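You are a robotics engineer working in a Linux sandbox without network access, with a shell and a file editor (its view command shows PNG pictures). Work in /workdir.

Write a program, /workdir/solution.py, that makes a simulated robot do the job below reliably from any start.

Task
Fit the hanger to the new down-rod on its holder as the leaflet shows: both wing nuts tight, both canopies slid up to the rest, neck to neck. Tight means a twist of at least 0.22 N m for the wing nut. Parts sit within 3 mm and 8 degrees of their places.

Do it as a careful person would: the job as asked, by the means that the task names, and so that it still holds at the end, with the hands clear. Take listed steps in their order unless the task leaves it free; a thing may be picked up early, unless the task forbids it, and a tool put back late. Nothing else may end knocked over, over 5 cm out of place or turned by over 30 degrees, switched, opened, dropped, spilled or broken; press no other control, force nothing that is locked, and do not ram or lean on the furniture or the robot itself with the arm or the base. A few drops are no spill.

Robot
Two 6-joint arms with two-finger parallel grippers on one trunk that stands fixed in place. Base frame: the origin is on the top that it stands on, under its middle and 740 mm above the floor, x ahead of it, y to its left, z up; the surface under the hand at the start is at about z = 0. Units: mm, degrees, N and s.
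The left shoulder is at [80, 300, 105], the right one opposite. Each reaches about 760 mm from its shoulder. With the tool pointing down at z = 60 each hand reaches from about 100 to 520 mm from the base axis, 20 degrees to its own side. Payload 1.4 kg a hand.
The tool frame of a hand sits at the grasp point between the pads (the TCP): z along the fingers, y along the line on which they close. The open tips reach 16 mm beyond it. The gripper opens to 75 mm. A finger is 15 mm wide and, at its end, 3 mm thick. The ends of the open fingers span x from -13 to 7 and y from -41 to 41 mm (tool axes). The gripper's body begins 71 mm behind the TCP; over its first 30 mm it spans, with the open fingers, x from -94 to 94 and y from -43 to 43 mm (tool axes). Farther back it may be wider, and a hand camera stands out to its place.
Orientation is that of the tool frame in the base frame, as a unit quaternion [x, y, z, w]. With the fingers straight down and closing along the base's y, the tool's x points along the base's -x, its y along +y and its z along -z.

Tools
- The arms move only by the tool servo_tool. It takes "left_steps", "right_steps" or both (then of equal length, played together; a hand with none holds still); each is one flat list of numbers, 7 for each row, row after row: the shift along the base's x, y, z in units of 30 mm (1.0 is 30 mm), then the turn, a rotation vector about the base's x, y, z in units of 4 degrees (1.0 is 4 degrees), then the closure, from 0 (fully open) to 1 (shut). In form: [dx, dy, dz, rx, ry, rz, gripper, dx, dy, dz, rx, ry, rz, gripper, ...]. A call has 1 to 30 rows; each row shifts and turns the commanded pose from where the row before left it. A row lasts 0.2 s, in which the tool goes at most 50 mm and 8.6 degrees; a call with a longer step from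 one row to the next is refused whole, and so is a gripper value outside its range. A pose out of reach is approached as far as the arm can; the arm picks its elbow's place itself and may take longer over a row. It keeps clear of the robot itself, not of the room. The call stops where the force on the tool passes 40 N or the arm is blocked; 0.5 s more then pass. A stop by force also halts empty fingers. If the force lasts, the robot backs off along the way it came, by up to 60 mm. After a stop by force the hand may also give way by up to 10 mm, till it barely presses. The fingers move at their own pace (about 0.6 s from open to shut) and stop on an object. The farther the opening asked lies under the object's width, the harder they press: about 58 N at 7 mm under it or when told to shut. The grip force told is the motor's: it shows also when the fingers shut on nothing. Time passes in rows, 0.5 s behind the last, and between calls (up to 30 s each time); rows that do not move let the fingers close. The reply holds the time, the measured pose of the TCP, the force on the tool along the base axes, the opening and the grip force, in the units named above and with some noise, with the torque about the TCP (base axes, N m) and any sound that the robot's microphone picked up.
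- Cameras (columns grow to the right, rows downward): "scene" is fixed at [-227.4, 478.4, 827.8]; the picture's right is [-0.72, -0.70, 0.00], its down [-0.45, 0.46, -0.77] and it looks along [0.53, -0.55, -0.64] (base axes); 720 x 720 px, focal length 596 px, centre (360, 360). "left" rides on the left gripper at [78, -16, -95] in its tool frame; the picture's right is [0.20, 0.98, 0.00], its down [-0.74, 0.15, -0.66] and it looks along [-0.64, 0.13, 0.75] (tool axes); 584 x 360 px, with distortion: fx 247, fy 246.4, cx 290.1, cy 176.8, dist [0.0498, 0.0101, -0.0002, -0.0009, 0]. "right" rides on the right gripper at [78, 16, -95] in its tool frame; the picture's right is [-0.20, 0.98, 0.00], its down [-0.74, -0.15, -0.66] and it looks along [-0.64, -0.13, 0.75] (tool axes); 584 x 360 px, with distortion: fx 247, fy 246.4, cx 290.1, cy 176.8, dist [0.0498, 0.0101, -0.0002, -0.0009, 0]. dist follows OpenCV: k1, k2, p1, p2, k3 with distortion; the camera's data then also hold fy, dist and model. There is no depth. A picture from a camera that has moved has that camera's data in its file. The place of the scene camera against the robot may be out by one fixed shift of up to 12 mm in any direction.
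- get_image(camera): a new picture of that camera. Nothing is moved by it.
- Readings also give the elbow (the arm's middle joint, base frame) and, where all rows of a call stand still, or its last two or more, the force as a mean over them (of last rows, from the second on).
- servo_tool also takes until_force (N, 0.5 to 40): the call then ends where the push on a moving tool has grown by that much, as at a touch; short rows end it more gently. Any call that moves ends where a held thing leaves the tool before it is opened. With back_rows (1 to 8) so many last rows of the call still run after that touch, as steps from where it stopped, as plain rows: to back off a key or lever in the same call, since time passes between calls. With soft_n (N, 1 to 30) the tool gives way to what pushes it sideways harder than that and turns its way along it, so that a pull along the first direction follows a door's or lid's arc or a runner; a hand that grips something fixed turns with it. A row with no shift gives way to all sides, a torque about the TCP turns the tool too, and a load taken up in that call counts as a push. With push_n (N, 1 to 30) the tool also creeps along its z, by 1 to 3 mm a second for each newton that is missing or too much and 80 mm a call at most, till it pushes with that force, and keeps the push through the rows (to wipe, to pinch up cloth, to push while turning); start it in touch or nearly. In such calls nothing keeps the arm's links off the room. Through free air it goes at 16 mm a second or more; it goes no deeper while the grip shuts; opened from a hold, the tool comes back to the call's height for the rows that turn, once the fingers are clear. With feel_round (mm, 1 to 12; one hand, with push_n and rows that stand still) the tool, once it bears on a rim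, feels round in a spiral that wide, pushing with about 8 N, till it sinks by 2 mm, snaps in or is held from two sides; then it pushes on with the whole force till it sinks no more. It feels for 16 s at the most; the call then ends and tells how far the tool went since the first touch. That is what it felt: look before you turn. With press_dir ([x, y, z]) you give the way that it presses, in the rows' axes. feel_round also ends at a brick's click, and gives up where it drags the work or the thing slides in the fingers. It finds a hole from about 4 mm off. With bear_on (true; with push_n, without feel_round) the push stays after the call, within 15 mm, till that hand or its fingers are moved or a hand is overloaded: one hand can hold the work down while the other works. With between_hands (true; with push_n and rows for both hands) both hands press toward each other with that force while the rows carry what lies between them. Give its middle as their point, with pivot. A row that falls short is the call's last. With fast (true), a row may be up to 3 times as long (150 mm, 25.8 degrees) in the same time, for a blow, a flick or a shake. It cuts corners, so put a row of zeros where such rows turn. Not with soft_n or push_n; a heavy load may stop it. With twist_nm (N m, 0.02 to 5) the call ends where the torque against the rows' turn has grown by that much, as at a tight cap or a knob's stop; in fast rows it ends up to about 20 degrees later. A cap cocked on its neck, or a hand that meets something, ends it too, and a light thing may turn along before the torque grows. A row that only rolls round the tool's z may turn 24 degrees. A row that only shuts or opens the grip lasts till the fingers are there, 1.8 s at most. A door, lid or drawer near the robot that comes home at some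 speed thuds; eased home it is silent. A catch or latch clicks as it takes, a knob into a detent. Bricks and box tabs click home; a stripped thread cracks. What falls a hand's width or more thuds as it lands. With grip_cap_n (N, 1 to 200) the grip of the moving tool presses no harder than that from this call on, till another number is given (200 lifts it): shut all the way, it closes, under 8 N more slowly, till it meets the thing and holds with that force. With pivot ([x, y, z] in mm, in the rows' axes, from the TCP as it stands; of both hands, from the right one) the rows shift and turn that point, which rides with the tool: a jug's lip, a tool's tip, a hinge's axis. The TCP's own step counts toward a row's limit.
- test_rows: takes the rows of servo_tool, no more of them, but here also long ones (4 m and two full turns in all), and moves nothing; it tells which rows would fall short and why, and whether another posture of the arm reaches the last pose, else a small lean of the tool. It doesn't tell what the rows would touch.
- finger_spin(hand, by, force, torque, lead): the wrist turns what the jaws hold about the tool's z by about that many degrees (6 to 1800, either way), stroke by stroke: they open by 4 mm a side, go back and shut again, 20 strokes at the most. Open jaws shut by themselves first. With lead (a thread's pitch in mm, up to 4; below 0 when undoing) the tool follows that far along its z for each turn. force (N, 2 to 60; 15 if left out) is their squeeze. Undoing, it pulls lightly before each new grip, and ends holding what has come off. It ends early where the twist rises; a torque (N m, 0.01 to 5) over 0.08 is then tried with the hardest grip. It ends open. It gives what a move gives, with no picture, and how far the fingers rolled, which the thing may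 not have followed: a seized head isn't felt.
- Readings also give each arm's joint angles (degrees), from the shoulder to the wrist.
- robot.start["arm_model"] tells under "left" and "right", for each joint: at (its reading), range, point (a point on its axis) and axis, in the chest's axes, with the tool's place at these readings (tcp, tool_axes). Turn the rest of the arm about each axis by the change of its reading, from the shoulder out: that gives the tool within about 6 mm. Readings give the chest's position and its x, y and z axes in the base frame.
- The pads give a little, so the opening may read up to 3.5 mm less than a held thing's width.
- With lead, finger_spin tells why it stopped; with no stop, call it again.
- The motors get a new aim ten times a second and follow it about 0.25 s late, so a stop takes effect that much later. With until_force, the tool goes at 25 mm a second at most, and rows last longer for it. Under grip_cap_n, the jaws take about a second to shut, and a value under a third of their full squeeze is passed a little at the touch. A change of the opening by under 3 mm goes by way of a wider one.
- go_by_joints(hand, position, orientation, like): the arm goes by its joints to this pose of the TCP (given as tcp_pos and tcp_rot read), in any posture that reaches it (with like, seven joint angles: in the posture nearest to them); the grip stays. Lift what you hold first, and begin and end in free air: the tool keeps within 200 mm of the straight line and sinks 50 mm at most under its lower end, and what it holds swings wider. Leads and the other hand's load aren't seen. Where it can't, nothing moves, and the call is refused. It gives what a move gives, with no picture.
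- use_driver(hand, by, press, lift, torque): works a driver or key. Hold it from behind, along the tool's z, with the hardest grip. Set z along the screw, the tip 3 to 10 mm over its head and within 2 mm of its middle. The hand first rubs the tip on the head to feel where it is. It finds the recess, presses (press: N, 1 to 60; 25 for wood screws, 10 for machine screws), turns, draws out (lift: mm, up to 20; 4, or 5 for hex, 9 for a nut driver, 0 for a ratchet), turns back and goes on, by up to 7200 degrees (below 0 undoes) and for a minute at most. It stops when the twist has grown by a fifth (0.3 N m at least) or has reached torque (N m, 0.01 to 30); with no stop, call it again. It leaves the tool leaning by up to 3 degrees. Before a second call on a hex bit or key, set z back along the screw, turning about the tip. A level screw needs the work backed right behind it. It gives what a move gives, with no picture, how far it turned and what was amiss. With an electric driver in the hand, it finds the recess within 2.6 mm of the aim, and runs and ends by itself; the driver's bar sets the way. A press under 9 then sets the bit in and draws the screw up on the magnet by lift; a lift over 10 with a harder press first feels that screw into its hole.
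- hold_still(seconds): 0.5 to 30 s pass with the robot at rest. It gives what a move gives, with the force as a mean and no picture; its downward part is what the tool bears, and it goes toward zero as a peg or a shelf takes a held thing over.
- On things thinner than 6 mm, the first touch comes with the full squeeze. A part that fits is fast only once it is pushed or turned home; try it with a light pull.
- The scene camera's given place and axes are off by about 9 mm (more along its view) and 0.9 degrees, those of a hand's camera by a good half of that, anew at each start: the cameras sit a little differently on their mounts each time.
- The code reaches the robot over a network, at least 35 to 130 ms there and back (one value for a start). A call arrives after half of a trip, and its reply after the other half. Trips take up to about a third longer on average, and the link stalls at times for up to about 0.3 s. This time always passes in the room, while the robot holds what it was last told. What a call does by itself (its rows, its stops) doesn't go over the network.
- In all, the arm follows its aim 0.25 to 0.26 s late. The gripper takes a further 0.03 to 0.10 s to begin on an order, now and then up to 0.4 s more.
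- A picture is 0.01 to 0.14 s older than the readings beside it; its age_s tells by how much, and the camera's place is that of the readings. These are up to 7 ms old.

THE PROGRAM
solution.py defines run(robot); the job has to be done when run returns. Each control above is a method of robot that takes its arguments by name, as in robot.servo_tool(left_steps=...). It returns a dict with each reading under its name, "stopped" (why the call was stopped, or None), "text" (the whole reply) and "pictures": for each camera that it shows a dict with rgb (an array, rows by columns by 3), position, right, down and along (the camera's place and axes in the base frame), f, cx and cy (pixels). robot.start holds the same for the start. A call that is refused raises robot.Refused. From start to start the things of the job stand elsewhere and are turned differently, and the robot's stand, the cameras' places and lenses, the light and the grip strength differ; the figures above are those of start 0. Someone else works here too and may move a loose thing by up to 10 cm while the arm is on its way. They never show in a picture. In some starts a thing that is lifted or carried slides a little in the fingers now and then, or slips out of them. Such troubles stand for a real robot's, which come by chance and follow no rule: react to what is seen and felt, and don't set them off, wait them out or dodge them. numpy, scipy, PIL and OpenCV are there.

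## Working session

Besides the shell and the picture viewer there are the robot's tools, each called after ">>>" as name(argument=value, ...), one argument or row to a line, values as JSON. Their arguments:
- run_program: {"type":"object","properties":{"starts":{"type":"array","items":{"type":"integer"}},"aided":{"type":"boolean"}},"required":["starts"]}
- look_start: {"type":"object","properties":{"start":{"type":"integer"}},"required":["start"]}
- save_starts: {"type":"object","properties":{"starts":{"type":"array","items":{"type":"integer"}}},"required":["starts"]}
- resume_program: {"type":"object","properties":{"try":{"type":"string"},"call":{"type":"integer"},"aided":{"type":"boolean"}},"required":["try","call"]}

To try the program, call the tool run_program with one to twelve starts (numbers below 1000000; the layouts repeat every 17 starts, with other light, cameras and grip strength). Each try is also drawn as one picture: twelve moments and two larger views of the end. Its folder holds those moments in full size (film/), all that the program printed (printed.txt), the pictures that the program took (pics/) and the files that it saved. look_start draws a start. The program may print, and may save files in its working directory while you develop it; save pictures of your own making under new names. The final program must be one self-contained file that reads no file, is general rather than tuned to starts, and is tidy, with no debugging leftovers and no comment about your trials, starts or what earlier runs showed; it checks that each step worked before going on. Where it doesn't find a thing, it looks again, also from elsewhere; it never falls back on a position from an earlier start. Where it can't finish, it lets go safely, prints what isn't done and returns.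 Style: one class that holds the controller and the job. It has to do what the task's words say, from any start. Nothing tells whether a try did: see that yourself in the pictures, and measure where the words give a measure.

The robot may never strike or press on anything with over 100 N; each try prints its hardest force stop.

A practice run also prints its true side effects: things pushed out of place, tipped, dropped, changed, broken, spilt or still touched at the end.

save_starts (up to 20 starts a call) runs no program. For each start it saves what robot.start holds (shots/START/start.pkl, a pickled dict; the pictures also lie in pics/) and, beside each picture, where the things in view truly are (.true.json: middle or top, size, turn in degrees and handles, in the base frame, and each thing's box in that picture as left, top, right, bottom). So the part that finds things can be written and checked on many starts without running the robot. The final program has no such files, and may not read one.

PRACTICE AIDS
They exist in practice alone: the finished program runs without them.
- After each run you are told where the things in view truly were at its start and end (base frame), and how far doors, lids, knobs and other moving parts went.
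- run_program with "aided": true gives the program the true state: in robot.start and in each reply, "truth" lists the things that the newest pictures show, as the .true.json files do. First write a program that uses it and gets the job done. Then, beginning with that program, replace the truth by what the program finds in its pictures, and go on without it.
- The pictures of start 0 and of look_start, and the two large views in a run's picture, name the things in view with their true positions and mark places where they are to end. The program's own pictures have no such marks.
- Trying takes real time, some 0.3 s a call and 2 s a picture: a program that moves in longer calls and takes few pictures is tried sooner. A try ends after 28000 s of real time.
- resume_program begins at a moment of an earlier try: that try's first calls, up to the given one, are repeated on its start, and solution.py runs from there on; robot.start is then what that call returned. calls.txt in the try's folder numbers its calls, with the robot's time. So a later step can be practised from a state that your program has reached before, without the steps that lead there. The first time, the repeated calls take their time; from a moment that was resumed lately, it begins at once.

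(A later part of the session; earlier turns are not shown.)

```bash
cd /workdir && cat src/c_vision.py
```

```text
# --------------------------------------------------------------------------
# Pictures and the edges of meshes in them
# --------------------------------------------------------------------------


def lens_of(picture):
    return Record(focal=np.array([picture["f"], picture.get("fy", picture["f"])], float),
                  centre=np.array([picture["cx"], picture["cy"]], float),
                  warp=np.array(picture.get("dist", np.zeros(5)), float), size=picture["rgb"].shape[1::-1])


def camera_of(picture):
    axes = np.array([picture["right"], picture["down"], picture["along"]], float).T
    return pose(picture["position"], Rotation.from_matrix(axes).as_matrix())


def to_pixels(lens, local):
    """Pixels of points given in the camera's frame."""
    flat = local[..., :2] / np.maximum(local[..., 2:], 1.0)
    k1, k2, p1, p2, k3 = lens.warp
    x, y = flat[..., 0], flat[..., 1]
    square = np.minimum(x * x + y * y, 4.0)
    scale = 1 + square * (k1 + square * (k2 + square * k3))
    warped = np.stack([x * scale + 2 * p1 * x * y + p2 * (square + 2 * x * x),
                       y * scale + 2 * p2 * x * y + p1 * (square + 2 * y * y)], -1)
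    return warped * lens.focal + lens.centre - 0.5


def project(view, points):
    return to_pixels(view.lens, (np.asarray(points, float) - view.camera[:3, 3]) @ view.camera[:3, :3])


def rays_of(lens, pixels):
    """Directions (x, y, 1) in the camera's frame."""
    matrix = np.array([[lens.focal[0], 0, lens.centre[0] - 0.5], [0, lens.focal[1], lens.centre[1] - 0.5], Z])
    pixels = np.asarray(pixels, float)
    flat = cv2.undistortPointsIter(pixels.reshape(-1, 1, 2), matrix, lens.warp, None, None, (1, 12, 0))
    return np.c_[flat.reshape(-1, 2), np.ones(len(flat))].reshape(pixels.shape[:-1] + (3,))


def in_frame(lens, pixels, border=3):
    return ((pixels >= border) & (pixels < np.array(lens.size) - 1 - border)).all(-1)


def sample(image, pixels, method=cv2.INTER_LINEAR):
    """The image's values at pixels (rows, columns, 2)."""
    pixels = pixels.astype(np.float32)
    return cv2.remap(image, pixels[..., 0], pixels[..., 1], method, borderMode=cv2.BORDER_REPLICATE)


def cast(scene, rays):
    """For rays (x, y, 1) from the origin of the scene's frame: the depth of the first face and its index."""
    facing = np.einsum("ij,ij->i", scene.normals, scene.quads[:, 0])
    flat = scene.quads[..., :2] / np.maximum(scene.quads[..., 2:], 1e-3)
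    low, high = rays[:, :2].min(0), rays[:, :2].max(0)
    faces = np.flatnonzero((facing < 0) & (scene.quads[..., 2].max(1) > 0)
                           & (flat.max(1) >= low).all(1) & (flat.min(1) <= high).all(1))
    depth, first = np.full(len(rays), np.inf), np.full(len(rays), -1)
    if len(faces):
        quads, directions = scene.quads[faces], rays.astype(np.float32)
        walls = unit(np.cross(np.roll(quads, -1, 1), quads)).astype(np.float32)
        inside = directions @ walls[:, 0].T >= -1e-6
        for corner in range(1, 4):
            inside &= directions @ walls[:, corner].T >= -1e-6
        ray, face = np.nonzero(inside)
        face = faces[face]
        along = facing[face] / np.minimum(np.einsum("ij,ij->i", scene.normals[face], rays[ray]), -1e-9)
        order = np.argsort(-along)
        depth[ray[order]], first[ray[order]] = along[order], face[order]
    return depth, first


def outline(view, mesh, frame, around=None, spacing=3.0, border=3):
    """Visible points on the mesh's edges, each with its normal in the picture and what lies on either side."""
    to_camera = inverse(view.camera)
    body = placed(mesh, to_camera @ frame)
    front = np.einsum("ijk,ik->ij", body.sides, body.edges[:, 0]) < 0
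    crease = np.einsum("ij,ij->i", body.sides[:, 0], body.sides[:, 1]) < 0.82
    edges = np.flatnonzero(((front[:, 0] != front[:, 1]) | (crease & front.all(1)))
                           & (body.edges[..., 2].min(1) > 15))
    ends = to_pixels(view.lens, body.edges[edges])
    counts = np.minimum(np.linalg.norm(ends[:, 1] - ends[:, 0], axis=1), 600) / spacing
    counts = np.diff(np.floor(np.r_[0, np.cumsum(counts)] + 0.5)).astype(int)
    edge = np.repeat(edges, counts)
    share = (np.arange(len(edge)) - np.repeat(np.cumsum(counts) - counts, counts) + 0.5) / np.repeat(counts, counts)
    step = body.edges[edge, 1] - body.edges[edge, 0]
    local = body.edges[edge, 0] + share[:, None] * step
    pixels = to_pixels(view.lens, local)
    keep = np.flatnonzero(in_frame(view.lens, pixels, border))
    if view.hidden is not None and len(keep) and border > 0:
        keep = keep[sample(view.hidden, pixels[None, keep], cv2.INTER_NEAREST)[0] == 0]
    if not len(keep):
        return None
    edge, share, step, local, pixels = edge[keep], share[keep], step[keep], local[keep], pixels[keep]
    tangent = unit(to_pixels(view.lens, local + 0.05 * unit(step)) - pixels)
    normals = np.c_[tangent[:, 1], -tangent[:, 0]]
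    scene = body if around is None else joined(body, placed(around, to_camera))
    rays = local / local[:, 2:]
    aside = np.c_[normals / view.lens.focal, np.zeros(len(rays))]
    depth, face = (a.reshape(3, -1) for a in cast(scene, np.concatenate([rays, rays - aside, rays + aside])))
    materials = np.r_[scene.materials, MAT][face[1:]]
    facing = np.r_[scene.normals, [to_camera[:3, 2]]][face[1:]]
    with np.errstate(invalid="ignore"):
        jump = ~(np.abs(depth[1] - depth[2]) < 5)
    folded = (facing[0] * facing[1]).sum(1) < 0.85
    seen = (depth[0] > local[:, 2] - 0.6) & (face[1:].max(0) >= 0) & ((materials[0] != materials[1]) | folded | jump)
    if not seen.any():
        return None
    points = mesh.edges[edge, 0] + share[:, None] * (mesh.edges[edge, 1] - mesh.edges[edge, 0])
    return Record(points=points[seen], pixels=pixels[seen], normals=normals[seen], materials=materials.T[seen],
                  edge=edge[seen], share=share[seen], weight=elbow_room(pixels[seen], normals[seen], spacing))


def elbow_room(pixels, normals, spacing):
    """A weight for each point of an outline: low where another edge runs too close beside it to be told apart."""
    a, b = cKDTree(pixels).query_pairs(2.5 + spacing / 2, output_type="ndarray").T
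    apart = np.abs(((pixels[a] - pixels[b]) * normals[a]).sum(1))
    crowded = (np.abs((normals[a] * normals[b]).sum(1)) > 0.97) & (apart > 0.6) & (apart < 2.8)
    weight = np.ones(len(pixels))
    weight[np.r_[a[crowded], b[crowded]]] = 0.15
    return weight


def profiles(view, line, reach):
    """The colours across the outline in steps of half a pixel, and those steps."""
    steps = np.arange(-2 * reach - 4, 2 * reach + 4.5) / 2
    across = line.pixels[:, None] + steps[:, None] * line.normals[:, None]
    along = (line.normals @ [[0, 1], [-1, 0]])[:, None]
    colours = sum(sample(view.rgb, across + k * along, cv2.INTER_CUBIC).astype(np.float32) for k in (-0.8, 0, 0.8))
    return cv2.GaussianBlur(colours / 3, (5, 1), 1.0), steps


REDNESS = np.array([0, 1, 0, 1, 0, 1, 0, 0])


def find_edges(view, line, reach):
    """For each point of the outline: how far along its normal the picture's edge lies, and how clear it is."""
    colours, steps = profiles(view, line, reach)
    slope = colours[:, 2:] - colours[:, :-2]
    red, green, blue = slope.transpose(2, 0, 1)
    strength = np.sqrt((red + green + blue) ** 2 / 9 + 2 * (red - green) ** 2 + (green - blue) ** 2)
    expected = REDNESS[line.materials[:, 1]] - REDNESS[line.materials[:, 0]]
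    expected = expected * (line.materials.min(1) == MAT)
    warmth = (colours[..., 0] - colours[..., 1]) / (colours.mean(2) + 20)
    change = expected[:, None] * (warmth[:, 8:] - warmth[:, :-8])
    likely = np.where(expected[:, None] != 0, np.clip(change / 0.12, 0.02, 1), 1.0)
    before, middle, after = strength[:, 2:-4], strength[:, 3:-3], strength[:, 4:-2]
    clarity = middle / (colours.mean(2)[:, 4:-4] * 0.04 + 3)
    score = np.where((middle >= before) & (middle > after), clarity / (1 + clarity / 4), 0) * likely
    best = (score * np.exp(-0.5 * (steps[4:-4] / (0.7 * reach)) ** 2)).argmax(1)
    rows = np.arange(len(best))
    a, b, c = before[rows, best], middle[rows, best], after[rows, best]
    offsets = steps[4:-4][best] + 0.25 * np.clip((c - a) / np.maximum(2 * b - a - c, 1e-6), -1, 1)
    return offsets, np.clip((score[rows, best] - 0.5) / 1.5, 0, 1)


def edge_jacobian(view, line, points, pivot):
    """How the outline moves along its normals as its points shift (mm) and turn (degrees) about the pivot."""
    pixels = project(view, points)
    slope = np.stack([((project(view, points + 0.1 * axis) - pixels) * line.normals).sum(1) / 0.1
                      for axis in np.eye(3)], 1)
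    return np.c_[slope, np.radians(np.cross(points - pivot, slope))]


def edge_field(view, blur):
    """The direction of the picture's edges as a doubled angle, of length 1 on a clear edge, spread by blur pixels."""
    if blur not in view.fields:
        if 0 not in view.fields:
            colours = cv2.GaussianBlur(view.rgb.astype(np.float32), (0, 0), 0.8)
            floor = (colours.mean(2) * 0.025 + 1.5) ** 2
            mixed = cv2.transform(colours, np.array([[1 / 3, 1 / 3, 1 / 3], [1.4, -1.4, 0], [0, 1, -1]]))
            dx, dy = (cv2.Sobel(mixed, -1, k, 1 - k, scale=1 / 8) for k in (1, 0))
            xx, xy, yy = (dx * dx).sum(2), (dx * dy).sum(2), (dy * dy).sum(2)
            peak = cv2.dilate(xx + yy, np.ones((3, 3)))
            view.fields[0] = np.dstack([xx - yy, 2 * xy]) / (peak + floor)[..., None]
            if view.hidden is not None:
                view.fields[0][view.hidden > 0] = 0
        if blur:
            view.fields[blur] = cv2.GaussianBlur(view.fields[0], (0, 0), blur) * np.hypot(1, blur)
    return view.fields[blur]


def edge_scores(view, points, normals, blur):
    """How well edges run through the points (trials, count, 3) across these normals, for each point."""
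    pixels = project(view, points)
    field = sample(edge_field(view, blur), pixels)
    doubled = np.stack([normals[..., 0] ** 2 - normals[..., 1] ** 2, 2 * normals[..., 0] * normals[..., 1]], -1)
    return np.minimum((field * doubled).sum(-1), 1) * in_frame(view.lens, pixels, 1)


def lattice(*axes):
    return np.stack(np.meshgrid(*axes, indexing="ij"), -1).reshape(-1, len(axes))


def subset(line, keep):
    return Record(**{name: values[keep] for name, values in vars(line).items()})


# --------------------------------------------------------------------------
# Fitting poses. A spread is a matrix (6, n) that takes n unit errors to a step of the pose.
# --------------------------------------------------------------------------


def spread_of(*sizes):
    return np.diag(np.array(sizes, float))


def trial_scores(views, lines, frame, steps, blur):
    """The number of outline points that lie on edges, for each step away from the frame."""
    rotations = Rotation.from_rotvec(np.radians(steps[:, 3:])).as_matrix() @ frame[:3, :3]
    scores = np.zeros(len(steps))
    for view, line in zip(views, lines):
        if line is not None:
            points = line.points.astype(np.float32) @ rotations.transpose(0, 2, 1).astype(np.float32)
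            scores += edge_scores(view, points + (frame[:3, 3] + steps[:, :3])[:, None], line.normals, blur).sum(1)
    return scores


def search(views, lines, frame, spread, blurs, count=1500, seed=0):
    """The errors within the spread with which the outlines match the edges best, by narrowing random trials."""
    chance = np.random.default_rng(seed)
    basis = np.linalg.svd(spread, full_matrices=False)[2]
    trials = chance.normal(0, 1.2, (2 * count, len(basis)))
    for stage, blur in enumerate(blurs):
        scores = trial_scores(views, lines, frame, trials @ basis @ spread.T, blur)
        scores *= 1 - 0.004 * (trials ** 2).sum(1)
        best = trials[np.argsort(-scores)[:count // (25 * (stage + 1))]]
        pairs = best[chance.integers(len(best), size=(3, count))]
        trials = np.r_[best, pairs[0] + 0.25 * (pairs[1] - pairs[2])
                       + chance.normal(0, 0.12 / (stage + 1), pairs[0].shape)]
    return best[0] @ basis


def fit(views, mesh, frame, spread, reaches=(4, 2, 2), around=None, errors=None, spacing=3.0, keep=None, drift=0.0):
    """Bring the mesh's outline onto the edges in the views, near the frame within the spread.

    Each view's camera may stand off its given place by about drift.
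    """
    own = spread.shape[1]
    errors = np.r_[np.zeros(own) if errors is None else errors, np.zeros(3 * len(views))]
    firmness, support, total = np.eye(len(errors)), 0.0, 0
    for reach in reaches:
        current, found = nudged(frame, spread @ errors[:own]), []
        for k, view in enumerate(views):
            drifts = drift * np.eye(3, len(errors), own + 3 * k)
            view = Record(**{**vars(view), "camera": shifted(view.camera, -drifts @ errors)})
            line = outline(view, mesh[k] if isinstance(mesh, list) else mesh, current, around, spacing)
            if line is not None and keep is not None:
                line = subset(line, keep(line)) if keep(line).any() else None
            if line is not None:
                slopes = edge_jacobian(view, line, apply(current, line.points), current[:3, 3])
                slopes = slopes @ spread @ np.eye(own, len(errors)) + slopes[:, :3] @ drifts
                found.append((slopes, *find_edges(view, line, reach), line.weight))
        if not found:
            break
        slopes, offsets, clarity, room = (np.concatenate(column) for column in zip(*found))
        step = np.zeros(len(errors))
        for tolerance in np.maximum(reach * np.array([0.7, 0.5, 0.35, 0.25, 0.25]), 0.7):
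            weights = room * clarity / (1 + ((offsets - slopes @ step) / tolerance) ** 2) ** 2 * spacing / 3
            firmness = np.eye(len(errors)) + (slopes.T * weights) @ slopes
            step = np.linalg.solve(firmness, slopes.T @ (weights * offsets) - errors)
        errors = errors + step
        support, total = (room * clarity * (np.abs(offsets - slopes @ step) < 0.9)).sum(), room.sum()
    errors, doubt = errors[:own], np.linalg.inv(firmness)[:own, :own]
    return Record(frame=nudged(frame, spread @ errors), errors=errors, doubt=doubt, support=support, total=total,
                  share=support / max(total, 1), spread=spread @ np.linalg.cholesky(doubt))


def widened(spread, *more):
    """The spread of the sum of independent errors, with six columns at most."""
    axes, sizes, _ = np.linalg.svd(np.hstack([spread, *more]), full_matrices=False)
    return (axes * sizes)[:, sizes > 1e-3]


def root_of(doubt):
    """The spread that has this covariance."""
    return np.linalg.cholesky(doubt + 1e-6 * np.eye(6))


def seen_from(frame, spread):
    """A spread given in the frame's axes, in the outer axes."""
    return np.r_[frame[:3, :3] @ spread[:3], frame[:3, :3] @ spread[3:]]


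def locate(views, kind, frame, spread, around, drift=0.0):
    """Fit a part in the views; where its pose is too loosely known for that, search first."""
    loose = np.linalg.norm(spread[:3], 2) + np.radians(np.linalg.norm(spread[3:], 2)) * min(kind.radius, 50) / 2
    loose *= views[0].lens.focal[0] / np.linalg.norm(frame[:3, 3] - views[0].camera[:3, 3])
    errors = None
    if loose > 2.5:
        lines = [outline(view, kind.mesh, frame, around, spacing=2 + kind.radius / 20) for view in views]
        blurs = (4, 2, 1, 1) if loose > 12 else (2, 1, 1)
        errors = search(views, lines, frame, spread, blurs, int(np.clip(60 * loose, 300, 1200)))
    return fit(views, kind.mesh, frame, spread, (3, 2, 2), around, errors, 2 + kind.radius / 60, drift=drift)


def fit_bench(view, mesh, frame, spread, around):
    """Fit the bench in a hand's view; the more loosely its pose is known, the wider the search that goes before."""
    line, fits = outline(view, mesh, frame, spacing=8, border=-30), []
    loose = 0 if line is None else np.median(np.linalg.norm(
        edge_jacobian(view, line, apply(frame, line.points), frame[:3, 3]) @ spread, axis=1))
    for seed in range(4 if loose > 5 else 1):
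        blurs, reaches = ((8, 6, 4, 3, 2), (8, 6, 4, 3, 2, 2)) if loose > 5 else ((3, 2, 1), (4, 2))
        errors = search([view], [line], frame, spread, blurs, int(min(250 * loose, 1500)), seed) if loose > 1.2 else None
        fits.append(fit([view], mesh, frame, spread, reaches, around, errors, spacing=4))
        fits[-1].loose = loose
        if fits[-1].share > 0.72:
            break
    return max(fits, key=lambda found: found.support * found.share)


def find_bench(view):
    """Where the bench stands in the frame of this distant view's camera pose."""
    best = (-np.inf, None)
    for y in np.arange(-500, 501, 125):
        for yaw in (-8, -4, 0, 4, 8):
            frame = pose((450, y, 0), turn(Z, yaw))
            line = outline(view, BENCH_MESH, frame, spacing=6, border=-100)
            if line is not None:
                steps = lattice(np.arange(-100, 101, 6), np.arange(-63, 64, 6), *[[0]] * 4)
                scores = trial_scores([view], [line], frame, steps, 2)
                best = max(best, (scores.max(), shifted(frame, steps[scores.argmax(), :3])), key=lambda pair: pair[0])
    spread = spread_of(6, 6, 8, 0.6, 0.6, 1.2)
    errors = search([view], [outline(view, BENCH_MESH, best[1], spacing=5)], best[1], spread, (2, 1, 1), 600)
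    return fit([view], BENCH_MESH, best[1], spread, (3, 2, 2), errors=errors)
```

```bash
cd /workdir && cat src/c_w_finding.py src/d_planning.py; cat an/blur.py an/sharp.py
```

```text
# --------------------------------------------------------------------------
# Finding loose parts by their colours
# --------------------------------------------------------------------------

MAT_MESH = box(-470, 262, -755, 375, -1, 0, MAT)


def solid_mesh(solids):
    """Boxes round the solids."""
    return joined(*[placed(box(*np.repeat(solid[12:15], 2) * ([-1, 1] * 3), OTHER),
                           pose(solid[:3], solid[3:12].reshape(3, 3).T)) for solid in solids])


def flat_view(view):
    """The view without its lens's distortion."""
    lens = Record(**{**vars(view.lens), "warp": np.zeros(5)})
    rays = np.dstack([(np.dstack(np.meshgrid(*map(np.arange, lens.size))) + 0.5 - lens.centre) / lens.focal,
                      np.ones(lens.size[::-1])])
    pixels = to_pixels(view.lens, 10 * rays)
    hidden = sample(view.hidden, pixels, cv2.INTER_NEAREST) | ~in_frame(view.lens, pixels, 0)
    return Record(rgb=sample(view.rgb, pixels), lens=lens, camera=view.camera, hidden=hidden, screens=view.screens)


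def paint(image, view, mesh):
    """Paint the materials of the mesh's faces into a view without distortion."""
    local = placed(mesh, inverse(view.camera))
    front = (np.einsum("ij,ij->i", local.normals, local.quads[:, 0]) < 0) & (local.quads[..., 2].max(1) > 10)
    for quad, material in zip(local.quads[front], local.materials[front]):
        if quad[:, 2].min() < 10:
            quad = np.linspace(quad, np.roll(quad, -1, 0), 200, axis=1).reshape(-1, 3)
            quad = quad[quad[:, 2] > 10]
        if len(quad):
            cv2.fillConvexPoly(image, np.round(to_pixels(view.lens, quad) * 8).astype(np.int32), int(material), shift=3)
    return image


def log_colours(rgb):
    """For each pixel its redness, blueness and brightness, as logarithms."""
    logs = np.log(cv2.GaussianBlur(rgb.astype(np.float32), (0, 0), 0.8) + 6)
    return cv2.transform(logs, np.array([[1, -1, 0], [0, -1, 1], [0.3, 0.6, 0.1]]))


# For each material its redness, blueness and brightness: the ends of their range, and their scatter. Brightness counts
# against the mat nearby, and so does the mat's own colour; OTHER is the blend at an edge between mat and wood.
SHADES = {MAT: [(-0.02, -0.01, 0.05), (0.02, 0.01, -0.25), (0.03, 0.025, 0.2)],
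          WOOD: [(0.09, -0.15, 0), (0.31, -0.46, 0), (0.05, 0.06, 0.7)],
          OTHER: [(-0.2, -0.13, 0), (0.24, -0.31, 0), (0.05, 0.06, 0.7)],
          STEEL: [(0, 0, -0.3), (0, 0, 0.8), (0.055, 0.05, 0.25)],
          BRASS: [(0.05, -0.43, 0), (0.25, -1.45, -0.3), (0.09, 0.09, 0.7)],
          RUBBER: [(0, 0, -0.5), (0, 0, -2), (0.055, 0.05, 0.2)],
          BROWN: [(0.18, -0.1, -0.3), (0.55, -0.5, -1.1), (0.05, 0.06, 0.45)]}
PART_MATERIALS = (STEEL, BRASS, RUBBER, BROWN)
CELL = 2.5
LEVELS = np.array([1.5, 6, 11, 17, 25, 35, 47])


def likeness(colours, material):
    start, end, scatter = np.array(SHADES[material], np.float32)
    along, offset = (end - start) / scatter, (colours - start) / scatter
    offset -= np.clip(offset @ along / (along @ along), 0, 1)[..., None] * along
    return 1 / (1 + np.einsum("...i,...i", offset, offset) / 4) ** 3


def material_chances(view):
    """For a view without distortion: how surely each pixel shows each part material, and where that can be told."""
    labels = np.full(view.hidden.shape, OTHER, np.uint8)
    for mesh in (MAT_MESH, BENCH_MESH):
        paint(labels, view, mesh)
    labels[(paint(view.hidden * OTHER, view, view.screens) > 0)] = OTHER
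    near = {label: cv2.dilate(np.uint8(labels == label), np.ones((7, 7))) for label in (MAT, WOOD, OTHER)}
    mat, colours = (labels == MAT) & (near[WOOD] + near[OTHER] == 0), log_colours(view.rgb)
    if mat.sum() < 1500:
        return None
    paled = np.interp(colours[mat, 2], (4.7, 5.2, 5.5), (1, 0.75, 0.2))
    colours[..., :2] -= np.median(colours[mat, :2] - np.outer(paled, (-0.21, -0.14)), 0)
    weight = np.float32(mat * (0.02 + (colours[..., 0] < -0.04) * (colours[..., 1] > -0.3)))
    sums = cv2.resize(np.dstack([colours * weight[..., None], weight]), None, fx=1 / 8, fy=1 / 8, interpolation=cv2.INTER_AREA)
    sums = cv2.GaussianBlur(sums, (0, 0), 2) + 0.01 * cv2.GaussianBlur(sums, (0, 0), 10)
    nearby = cv2.resize(sums[..., :3] / (sums[..., 3:] + 1e-20), view.lens.size)
    usual = 0.03 + 2 * near[MAT] * likeness(colours - nearby, MAT)
    colours[..., 2] -= nearby[..., 2]
    usual += near[WOOD] * (2 * likeness(colours, WOOD) + near[MAT] * likeness(colours, OTHER))
    chances = np.dstack([likeness(colours, material) for material in PART_MATERIALS])
    return chances / (chances + usual[..., None]), 1 - near[OTHER]


def ground_under(points):
    """The height of the mat or the wood under each point (x, y)."""
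    solids = WOODEN_SOLIDS[WOODEN_SOLIDS[:, 11] > 0.99]
    inside = (np.abs(points[:, None, :2] - solids[:, :2]) < solids[:, 12:14]).all(2)
    return (inside * (solids[:, 2] + solids[:, 14])).max(1)


def colour_map(views, spots):
    """For a grid of cells around the spots and for levels above the ground, how surely the views show each material."""
    axes = [np.arange(low - 15, high + 15, CELL) for low, high in zip(spots.min(0)[:2], spots.max(0)[:2])]
    cells = lattice(*axes)
    cells = np.c_[cells, ground_under(cells)].astype(np.float32)
    sums, weights = np.zeros((len(cells), len(LEVELS), 4), np.float32), np.full((len(cells), len(LEVELS)), 0.25)
    walls = WOODEN_SOLIDS[(WOODEN_SOLIDS[:, 14] > 19) & (WOODEN_SOLIDS[:, 15] == 0)]
    for view in map(flat_view, views):
        found, eye = material_chances(view), view.camera[:3, 3]
        ranges = np.linalg.norm(cells - eye, axis=1)
        own = np.flatnonzero((ranges < 480) & ((cells - eye) @ view.camera[:3, 2] > 60))
        own = own[in_frame(view.lens, project(view, cells[own]), -20)]
        own = own[~screened(walls, eye[None], cells[own] + 12 * Z)[0]]
        for part in np.array_split(own, len(own) // 30000 + 1) if found and len(own) else ():
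            pixels = project(view, cells[part, None] + LEVELS[:, None] * Z)
            weight = in_frame(view.lens, pixels, 1) * sample(found[1], pixels, cv2.INTER_NEAREST)
            weight = weight * np.minimum((280 / ranges[part, None]) ** 3, 1.5)
            sums[part] += sample(found[0], pixels) * weight[..., None]
            weights[part] += weight
    shape = tuple(map(len, axes))
    return Record(cells=cells.reshape(*shape, 3), free=np.ones(shape, bool),
                  chances=np.float32(sums / weights[..., None]).reshape(*shape, len(LEVELS), 4))


def surface_points(mesh, count):
    quads, chance = mesh.quads, np.random.default_rng(0)
    areas = np.linalg.norm(np.cross(quads[:, 2] - quads[:, 0], quads[:, 3] - quads[:, 1]), axis=1)
    quads = quads[chance.choice(len(quads), count, p=areas / areas.sum())]
    a, b = chance.uniform(size=(2, count, 1))
    return (1 - a) * ((1 - b) * quads[:, 0] + b * quads[:, 1]) + a * ((1 - b) * quads[:, 3] + b * quads[:, 2])


def filled(chances, margin, points):
    """For each cell, the mean of the padded chances (levels, rows, columns) at these points from it."""
    rows, columns = np.array(chances.shape[1:]) - 2 * margin
    steps = zip(np.abs(points[:, 2:] - LEVELS).argmin(1), *(np.round(points[:, :2].T / CELL).astype(int) + margin))
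    return sum(chances[level, i:i + rows, j:j + columns] for level, i, j in steps) / len(points)


def proposals(stock, kind):
    """The places where the colour map fills a part of this kind but not its surroundings, with the likeliest poses."""
    margin, chance = int(kind.radius / CELL) + 7, np.random.default_rng(0)
    chances = stock.chances[..., PART_MATERIALS.index(kind.mesh.materials[0])].transpose(2, 0, 1)
    chances = np.pad(chances, ((0, 0), (margin, margin), (margin, margin)))
    frames, scores, rests = [], [], []
    for number, rest in enumerate(kind.rests):
        inside = apply(rest, surface_points(kind.mesh, 70))
        around = apply(rest, surface_points(kind.mesh, 2000)) + ring(circle(10, 2000), 0)
        around = around[distances(moved(kind.solids, rest), around).min(0) > 6]
        around = around[chance.integers(len(around), size=70)]
        period = 360 / kind.turns if abs(rest[2, 2]) > 0.99 else 360
        for yaw in np.linspace(0, period, max(int(period * kind.radius / 450), 1), endpoint=False):
            spin = pose(rotation=turn(Z, yaw))
            scores.append(filled(chances, margin, apply(spin, inside)) - filled(chances, margin, apply(spin, around)))
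            frames.append(spin @ rest)
            rests.append(number)
    scores, rests = np.array(scores), np.array(rests)
    best = scores.max(0) * stock.free
    while best.max() > 0.04:
        peak = np.unravel_index(best.argmax(), best.shape)
        apart = np.linalg.norm(stock.cells[..., :2] - stock.cells[peak][:2], axis=2)
        local, cells = scores[:, apart < 12], stock.cells[apart < 12]
        order = np.argsort(-local.max(1))
        picks = [k for number in range(len(kind.rests)) for k in order[rests[order] == number][:3 if number else 1]]
        yield Record(score=best[peak], frames=[shifted(frames[k], cells[local[k].argmax()]) for k in picks],
                     scores=local.max(1)[picks])
        best *= stock.free & (apart > 12 + kind.radius / 3)


def cross_out(stock, thing):
    """Take the room of a known thing out of the search."""
    cells = stock.cells.reshape(-1, 3)
    near = np.flatnonzero(np.linalg.norm(cells - thing.frame[:3, 3], axis=1) < thing.kind.radius + 30)
    for height in range(2, 90, 6):
        gaps = distances(moved(thing.kind.solids, thing.frame), cells[near] * [1, 1, 0] + height * Z).min(0)
        stock.free.flat[near[gaps < 3]] = False


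def views_on(views, kind, frame, around, count=3):
    """The views that show most of a part at this pose, the nearest first."""
    merits = []
    for view in views:
        local = apply(inverse(view.camera), frame[:3, 3])
        near = local[2] > 40 and np.linalg.norm(local) < 520 and in_frame(view.lens, to_pixels(view.lens, local), -20)
        line = outline(view, kind.mesh, frame, around) if near else None
        merits.append(0 if line is None else len(line.points) * (local[2] / np.linalg.norm(local)) / np.linalg.norm(local))
    return [views[k] for k in np.argsort(merits)[::-1][:count] if merits[k] > 0.3 * max(merits)]


def identify(views, kind, proposal, around):
    """The best fit of the part's edges near the proposed poses, resting flat or leaning on something."""
    views, fits = views_on(views, kind, proposal.frames[0], around, 3 + int(kind.radius / 45)), []
    shift, yaw = 2.2 + kind.corners.max(0) / 12, min(8, 300 / kind.radius)
    tries = [(frame, False, 0.85 if number else 1.0) for number, frame in enumerate(proposal.frames)
             if proposal.scores[number] > 0.6 * proposal.score]
    balls = apply(proposal.frames[0], kind.balls[:, :3]) + 0.5 * Z
    if (distances(WOODEN_SOLIDS, balls) < kind.balls[:, 3] + 4).any():
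        tries += [(shifted(proposal.frames[0], lift * Z), True, 0.8) for lift in (0, 5)]
    for frame, leaning, trust in tries if views else ():
        if leaning:
            spread = seen_from(frame, spread_of(*shift[:2], 4, 18, min(14, 350 / kind.radius), yaw))
            frame, spread = locate(views, kind, frame, spread, around, 1).frame, spread / 3
        else:
            spread = np.c_[seen_from(frame, spread_of(*shift, 0, 0, 0))[:, :3] * [[1], [1], [0.15], [1], [1], [1]],
                           spread_of(0, 0, 0, 0.5, 0.5, yaw / trust ** 4)[:, 3:]]
        fits.append(locate(views, kind, frame, spread, around, 1))
        fits[-1].leaning, fits[-1].merit = leaning, trust * fits[-1].support * fits[-1].share
        if fits[-1].share > 0.8:
            break
    return max(fits, key=lambda found: found.merit, default=None)


def find_holes(views, frame, around):
    """Fit the rod in close views of its ends: its sides first, then how far along and round them its dark holes lie."""
    frame = fit(views, ROD.mesh, frame, seen_from(frame, spread_of(0.1, 2, 2, 0.1, 1, 1)), (6, 4, 2), around, drift=1).frame
    trials = np.array([frame @ pose(shift * X, turn(X, roll)) for shift in range(-36, 37) for roll in range(-90, 90, 5)])
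    patch = np.r_[circle(2.2, 8), circle(6.2, 8)]
    patch, scores = np.c_[patch, np.sqrt(9.35 ** 2 - patch[:, 1] ** 2)], 0
    for view in views:
        red = np.log(cv2.GaussianBlur(view.rgb[..., 0].astype(np.float32), (0, 0), 1) + 10)
        for end, side in lattice((-1, 1), (-1, 1)):
            points = carried(trials, patch * [1, 1, side] + end * ROD_HOLE * X)
            pixels = project(view, points)
            facing = (unit(view.camera[:3, 3] - points[:, 0]) * side * trials[:, :3, 2]).sum(1)
            seen = (in_frame(view.lens, pixels) & (sample(view.hidden, pixels, cv2.INTER_NEAREST) == 0)).all(1)
            inside, rim = np.sort(sample(red, pixels).reshape(-1, 2, 8)).transpose(1, 0, 2)
            scores = scores + seen * np.clip(3 * facing - 1, 0, 1) * np.clip(rim[:, 1] - inside[:, 4], -0.1, 0.7)
    frame = trials[scores.argmax()]
    found = fit(views, ROD.mesh, frame, seen_from(frame, spread_of(1, 1, 1, 4, 0.3, 0.3)), (2, 2), around, drift=1)
    found.leaning = True
    return found


def find_flats(views, frame, around, drift=0.0):
    """The bolt's frame, turned about its shank to where its head's six corners are."""
    spread, yaws = seen_from(frame, spread_of(0.7, 0.7, 0.3, 0.3, 0.3, 0.1)), np.arange(0, 60, 10)
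    shares = [fit(views, BOLT.mesh, frame @ pose(rotation=turn(Z, yaw)), spread, (2, 2), around, spacing=1,
                  keep=lambda line: line.points[:, 2] < -16, drift=drift).share for yaw in yaws]
    return frame @ pose(rotation=turn(Z, heading(shares @ circle(1, len(yaws))) / 6))
# --------------------------------------------------------------------------
# Clearance and paths
# --------------------------------------------------------------------------

UPPER_ARM = block(-40, 40, -50, 50, -40, 300)


def carried(frames, balls):
    """The middles of balls that ride with frames: (frames, balls, 3)."""
    return balls[:, :3] @ frames[:, :3, :3].transpose(0, 2, 1) + frames[:, None, :3, 3]


def gaps_to(solids, points, radii, beyond=60.0):
    """For each set of balls its least distance to the solids, up to beyond."""
    gaps = np.full(len(points), beyond)
    middles = points.mean(1)
    spans = (np.linalg.norm(points - middles[:, None], axis=2) + radii).max(1)
    near = distances(solids, middles) < spans + beyond
    for solid, sets in zip(solids[:, None], near):
        if sets.any():
            found = distances(solid, points[sets].reshape(-1, 3)).reshape(-1, len(radii))
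            gaps[sets] = np.minimum(gaps[sets], (found - radii).min(1))
    return gaps


def clearance(root, joints, balls, solids, spare=0.0):
    """The least gap of the arm and the tool's balls to the solids and the table; all but the fingertips keep spare."""
    frames = link_frames(root, np.atleast_2d(joints))
    low = balls[:, 2] > -30
    arm = np.concatenate([carried(frames[:, link], link_balls) for link, link_balls in LINK_BALLS], 1)
    groups = [(carried(frames[:, 6], balls[part]), balls[part, 3]) for part in (low, ~low)]
    groups.append((arm, np.concatenate([link_balls[:, 3] for _, link_balls in LINK_BALLS])))
    gaps = [np.minimum(gaps_to(solids, points, radii), (points[..., 2] - radii).min(1))
            for points, radii in groups]
    upper_arm = np.linalg.inv(frames[:, 1]) @ frames[:, 6]
    own = gaps_to(UPPER_ARM, carried(upper_arm, balls[~low]), balls[~low, 3])
    return np.minimum(gaps[0], np.min([*gaps[1:], own], 0) - spare)


def arm_solids(frames):
    return np.concatenate([moved(UPPER_ARM, frames[1]), block(-100, 35, -50, 50, -40, 285, frames[2]),
                           block(-80, 45, -60, 60, -40, 110, frames[3]), block(-100, 105, -65, 65, -200, TIP, frames[6])])


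def through(postures, step=2.5):
    """Postures in small steps along straight lines in joint space."""
    path = [np.array(postures[:1])]
    for start, end in zip(postures, postures[1:]):
        count = int(np.abs((end - start) * [1, 1, 1, 0.6, 0.6, 0.35]).max() / step) + 1
        path.append(np.linspace(start, end, count + 1)[1:])
    return np.concatenate(path)


def way_out(root, joints, balls, solids):
    """The posture a short straight way off along which the gap to everything grows most."""
    shifts = unit(lattice((-1, 0, 1), (-1, 0, 1), (0.1, 0.5, 2)))[:, None] * np.array([[8], [20], [40], [60]])
    postures = joints_for(root, all_shifted(np.tile(tool_at(root, joints), (*shifts.shape[:2], 1, 1)), shifts))
    gaps = clearance(root, postures.reshape(-1, 6), balls, solids).reshape(shifts.shape[:2])
    return postures[(gaps @ [4, 3, 2, 1] + 20 * np.minimum(joint_margin(postures).min(1), 3)).argmax(), -1]


def free_path(root, start, goal, balls, solids, wanted, offsets):
    """A path in joint space that keeps the wanted gap, or near its ends the gap that these have; else None.

    The joints' limits lie off their nominal places by the offsets.
    """
    ends = np.minimum(clearance(root, [start, goal], balls, solids) - 1, wanted)
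    chance, exits = np.random.default_rng(0), []
    for attempt in range(200):
        if attempt == 7:
            exits = [way_out(root, joints, balls, solids) for joints in (start, goal)]
        first, last = exits or (start, goal)
        if attempt < 14:
            lift = np.array([0, -4.0 * (attempt % 7), 0, 0, 0, 0])
            vias = [first + lift, last + lift]
        else:
            spread = np.array([8, 14, 14, 16, 10, 15]) * (0.5 + attempt / 130)
            vias = [first + share * (last - first) + chance.normal([0, -20, 8, 0, 0, 0], spread)
                    for share in np.sort(chance.uniform(-0.2, 1.2, 2)).clip(0, 1)]
            if attempt % 2:
                first, last = [start, goal] + chance.normal([0, -4, 1, 0, 0, 0], [1.5, 2, 2, 2, 0, 0], (2, 6))
        vias = np.clip([first, *vias, last], JOINT_LOW + offsets + 2, JOINT_HIGH + offsets - 2)
        path = through([start, *vias, goal] if attempt else [start, goal])
        places = tool_at(root, path)[:, :3, 3]
        need = np.minimum(ends[:, None] + 0.2 * np.linalg.norm(places - places[[0, -1], None], axis=2), wanted).min(0)
        need -= np.abs(need) * 0.6 * min(1, attempt // 20 / 5)
        if all((clearance(root, path[k::4], balls, solids) >= need[k::4]).all() for k in (2, 0, 1, 3) if k < len(path)):
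            return path
    return None


def between(start, end, count):
    """Poses along the straight line from start, which is left out, to end."""
    step = difference(end, start)
    return np.array([nudged(start, step * (k + 1) / count) for k in range(count)])


# --------------------------------------------------------------------------
# Grasps
# --------------------------------------------------------------------------


def grasps_of(kind, frame):
    """Tool poses that pinch the part where it lies, and the width of each."""
    if kind.holds:
        tools, widths = frame @ np.array([hold for hold, _ in kind.holds]), np.array([width for _, width in kind.holds])
        return tools[tools[:, 2, 2] < -0.2], widths[tools[:, 2, 2] < -0.2]
    pinches = kind.pinches[np.abs(kind.pinches[:, 3:6] @ frame[2, :3]) < 0.72]
    points, closing = apply(frame, pinches[:, :3]), pinches[:, 3:6] @ frame[:3, :3].T
    down = unit(closing * closing[:, 2:] - Z)
    tools = np.tile(np.eye(4), (len(TILTS), len(pinches), 1, 1))
    for tool, tilt in zip(tools, TILTS):
        tool[:, :3, :3] = np.stack([np.cross(closing, down), closing, down], -1) @ turn(Y, -tilt)
        pads = {depth: pad_point(tilt, depth) for depth in set(pinches[:, 7])}
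        tool[:, :3, 3] = points - np.einsum("nij,nj->ni", tool[:, :3, :3], [pads[depth] for depth in pinches[:, 7]])
    return tools.reshape(-1, 4, 4), np.tile(pinches[:, 6], len(TILTS))


def awkward_grasps(kind, frame, chance, count=40000):
    """Tool poses in any attitude whose pads cover two opposite points of the part, at the cost of being askew.

    Each comes with a lead: the direction in the tool's frame along which the hand moves in.
    """
    pinches = kind.all_pinches[chance.integers(len(kind.all_pinches), size=count)]
    across = pinches[:, 3:6] @ frame[:3, :3].T
    closing = unit(across + chance.normal(0, 0.25, (count, 3)) * chance.uniform(size=(count, 1)) ** 0.5)
    aside = unit(np.cross(closing, chance.normal(-Z, 0.6, (count, 3))))
    tools = np.tile(np.eye(4), (count, 1, 1))
    tools[:, :3, :3] = np.stack([aside, closing, np.cross(aside, closing)], -1)
    pads = chance.uniform([-8, 0, 6], [3.5, 0, 14.5], (count, 3))
    tools[:, :3, 3] = apply(frame, pinches[:, :3]) - np.einsum("nij,nj->ni", tools[:, :3, :3], pads)
    half = np.einsum("ni,nij->nj", across, tools[:, :3, :3]) * pinches[:, 6:7] / 2
    x, _, z = np.array([pads - half, pads + half]).transpose(2, 0, 1)
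    cover = np.min([TIP - z, FINGER[-1, 1] - x, 0.7 * (x - np.interp(z, FINGER[:, 0], FINGER[:, 2]))], (0, 1))
    skew = np.degrees(np.arccos((across * closing).sum(1).clip(-1, 1)))
    swing = np.radians(chance.choice([0, 0, -20, 20, -40, 40], count))
    leads = np.c_[np.sin(swing), np.zeros(count), np.cos(swing)]
    keep = (cover > 1.5) & (skew < 27) & ((tools[:, 2, :3] * leads).sum(1) < -0.3)
    costs = (skew / 14) ** 2 + np.maximum(4 - cover, 0) / 1.5 + swing ** 2 + pinches[:, :3] ** 2 @ [1e-3, 1e-3, 0]
    return Record(tools=tools[keep], widths=pinches[keep, 6], leads=leads[keep], costs=costs[keep])


def all_shifted(frames, shifts):
    frames = np.array(frames)
    frames[..., :3, 3] += shifts
    return frames


def backed(tools, distance, leads=Z):
    """Tool poses drawn back along the fingers, or along another direction of their own."""
    return all_shifted(tools, -distance * np.einsum("...ij,...j->...i", tools[..., :3, :3], leads))


def visits(tools, away=None, leads=Z):
    """The stages through which a hand comes to these poses and leaves them, each with the gap wanted there."""
    lifted = all_shifted(tools, 2.5 * Z)
    last = backed(tools, 25, leads) if away is None else all_shifted(tools, away)
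    return [(lifted, 2.5), (backed(lifted, 10, leads), 8), (backed(tools, 40, leads), 15), (last, 10)]


def cheapest(plans):
    return min(filter(None, plans), key=lambda plan: plan.cost, default=None)


def fits_between(kind, frame, tool, width, lead, solids):
    """Whether the open fingers pass the part on their way in, and the part passes the solids on its way out."""
    surface = apply(frame, surface_points(kind.mesh, int(50 * kind.radius)))
    balls, steps = gripper_balls("left", width + kind.slack), [backed(tool, distance, lead) for distance in (0, 6, 14, 25)]
    gaps = cKDTree(surface).query(carried(np.array(steps), balls), distance_upper_bound=25)[0] - balls[:, 3]
    dragged = np.concatenate([surface[::8] + step[:3, 3] - tool[:3, 3] for step in steps])
    return gaps.min() > 2 and distances(solids, dragged).min() > min(distances(solids, surface[::8]).min(), 2) - 1
from common import *
from probe import *
from show import view_of
def blur_of(v):
    c=Record(rgb=v.rgb,lens=v.lens,camera=inverse(v.tool)@v.camera,hidden=None,fields={})
    L=outline(c,finger_mesh(v.width),np.eye(4),spacing=2); L=subset(L,(L.materials[:,0]!=L.materials[:,1])&(L.points[:,2]>-30))
    steps=np.arange(-12,12.1)/2; P=sample(v.rgb,L.pixels[:,None]+steps[:,None]*L.normals[:,None],cv2.INTER_CUBIC).astype(float).mean(2)
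    g=np.abs(P[:,2:]-P[:,:-2]); rise=np.abs(P[:,-3:].mean(1)-P[:,:3].mean(1)); k=rise>25
    return (rise/g[:,6:-6].max(1))[k]/2.5
for run in sorted(glob.glob('/workdir/runs/021_*')+glob.glob('/workdir/runs/019_*')):
    run=run.split('/')[-1]; S={h:[] for h in 'lr'}; N={h:[] for h in 'lr'}
    for l in open(f'/workdir/runs/{run}/log.txt'):
        m=re.match(r'#(\d+) .* look (.) 1 (\S+) (\d+)',l)
        if m and int(m[4])>150: S[m[2]].append(float(m[3])); N[m[2]].append(int(m[1]))
    out=[]
    for h in 'lr':
        V=[view_of(run,n) for n in N[h][:6]]
        if not V: continue
        g=V[0].rgb.astype(np.float32).mean(2); noise=np.median(np.abs(g-cv2.medianBlur(g,3)).ravel()+0)*1.5
        out.append(f'{h} share {np.median(S[h]):.2f} blur {np.median(np.concatenate([blur_of(v) for v in V])):.2f} noise {noise:.1f} mean {np.mean([v.rgb.mean() for v in V]):.0f}')
    print(run,' | '.join(out))
from common import *
from probe import *
from show import view_of
def sharpen(rgb,k,s=1.2): return cv2.addWeighted(rgb,1+k,cv2.GaussianBlur(rgb,(0,0),s),-k,0)
def close_view(v,kind,grip):
    fingers=finger_mesh(v.width); around=joined(fingers,box(-900,900,-900,900,300,301,OTHER))
    c=Record(rgb=v.rgb,lens=v.lens,camera=inverse(v.tool)@v.camera,hidden=None,fields={})
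    band=np.zeros(v.rgb.shape[:2],np.uint8); band[int(project(c,[[-5,-40,-60],[-5,40,-60]])[:,1].min())-12:]=1
    for p in outline(c,fingers,np.eye(4),placed(kind.mesh,grip),spacing=1).pixels: cv2.circle(band,tuple(p.round().astype(int).tolist()),1,1,-1)
    c.hidden=band; return c,around
if __name__=='__main__':
  rng=np.random.default_rng(0)
  for run,h,lo,hi in (('021_start340','right',0,497),('021_start341','left',0,900),('021_start344','left',0,900),('021_start353','left',0,900)):
    V=[]
    for f in sorted(glob.glob(f'/workdir/runs/{run}/v*.pk'))[::1 if h=='right' else 5]:
        n=int(f[-7:-3])
        if lo<=n<=hi:
            v=view_of(run,n)
            if v.hand==h and v.anchored and v.load: V.append(v)
    V=V[-24:]
    for k in (0,0.4,0.8,1.3,2):
        B,G,F,BF=[],[],[],[]
        for v in V:
            w=Record(**vars(v)); w.rgb=sharpen(v.rgb,k); w.fields={}
            B.append(fit([w],BENCH_MESH,np.eye(4),spread_of(.3,.3,.3,.05,.05,.05),(3,2),joined(*[placed(t.kind.mesh,t.frame) for t in v.things]),spacing=4).share)
            BF.append(fit([w],BENCH_MESH,pose((13,11,0),turn(Z,4)),spread_of(.3,.3,.3,.05,.05,.05),(3,2),joined(*[placed(t.kind.mesh,t.frame) for t in v.things]),spacing=4).share)
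            kind=v.load.thing.kind; c,ar=close_view(w,kind,v.load.grip); G.append(locate([c],kind,v.load.grip,GRIP_DOUBT,ar).share)
            F.append(locate([c],kind,shifted(v.load.grip,[9,0,14]),GRIP_DOUBT,ar).share)
        print(run,h,len(V),k,'bench %.2f false %.2f | grip %.2f p15 %.2f false %.2f p90 %.2f'%(np.mean(B),np.mean(BF),np.mean(G),np.percentile(G,15),np.mean(F),np.percentile(F,90)))
```

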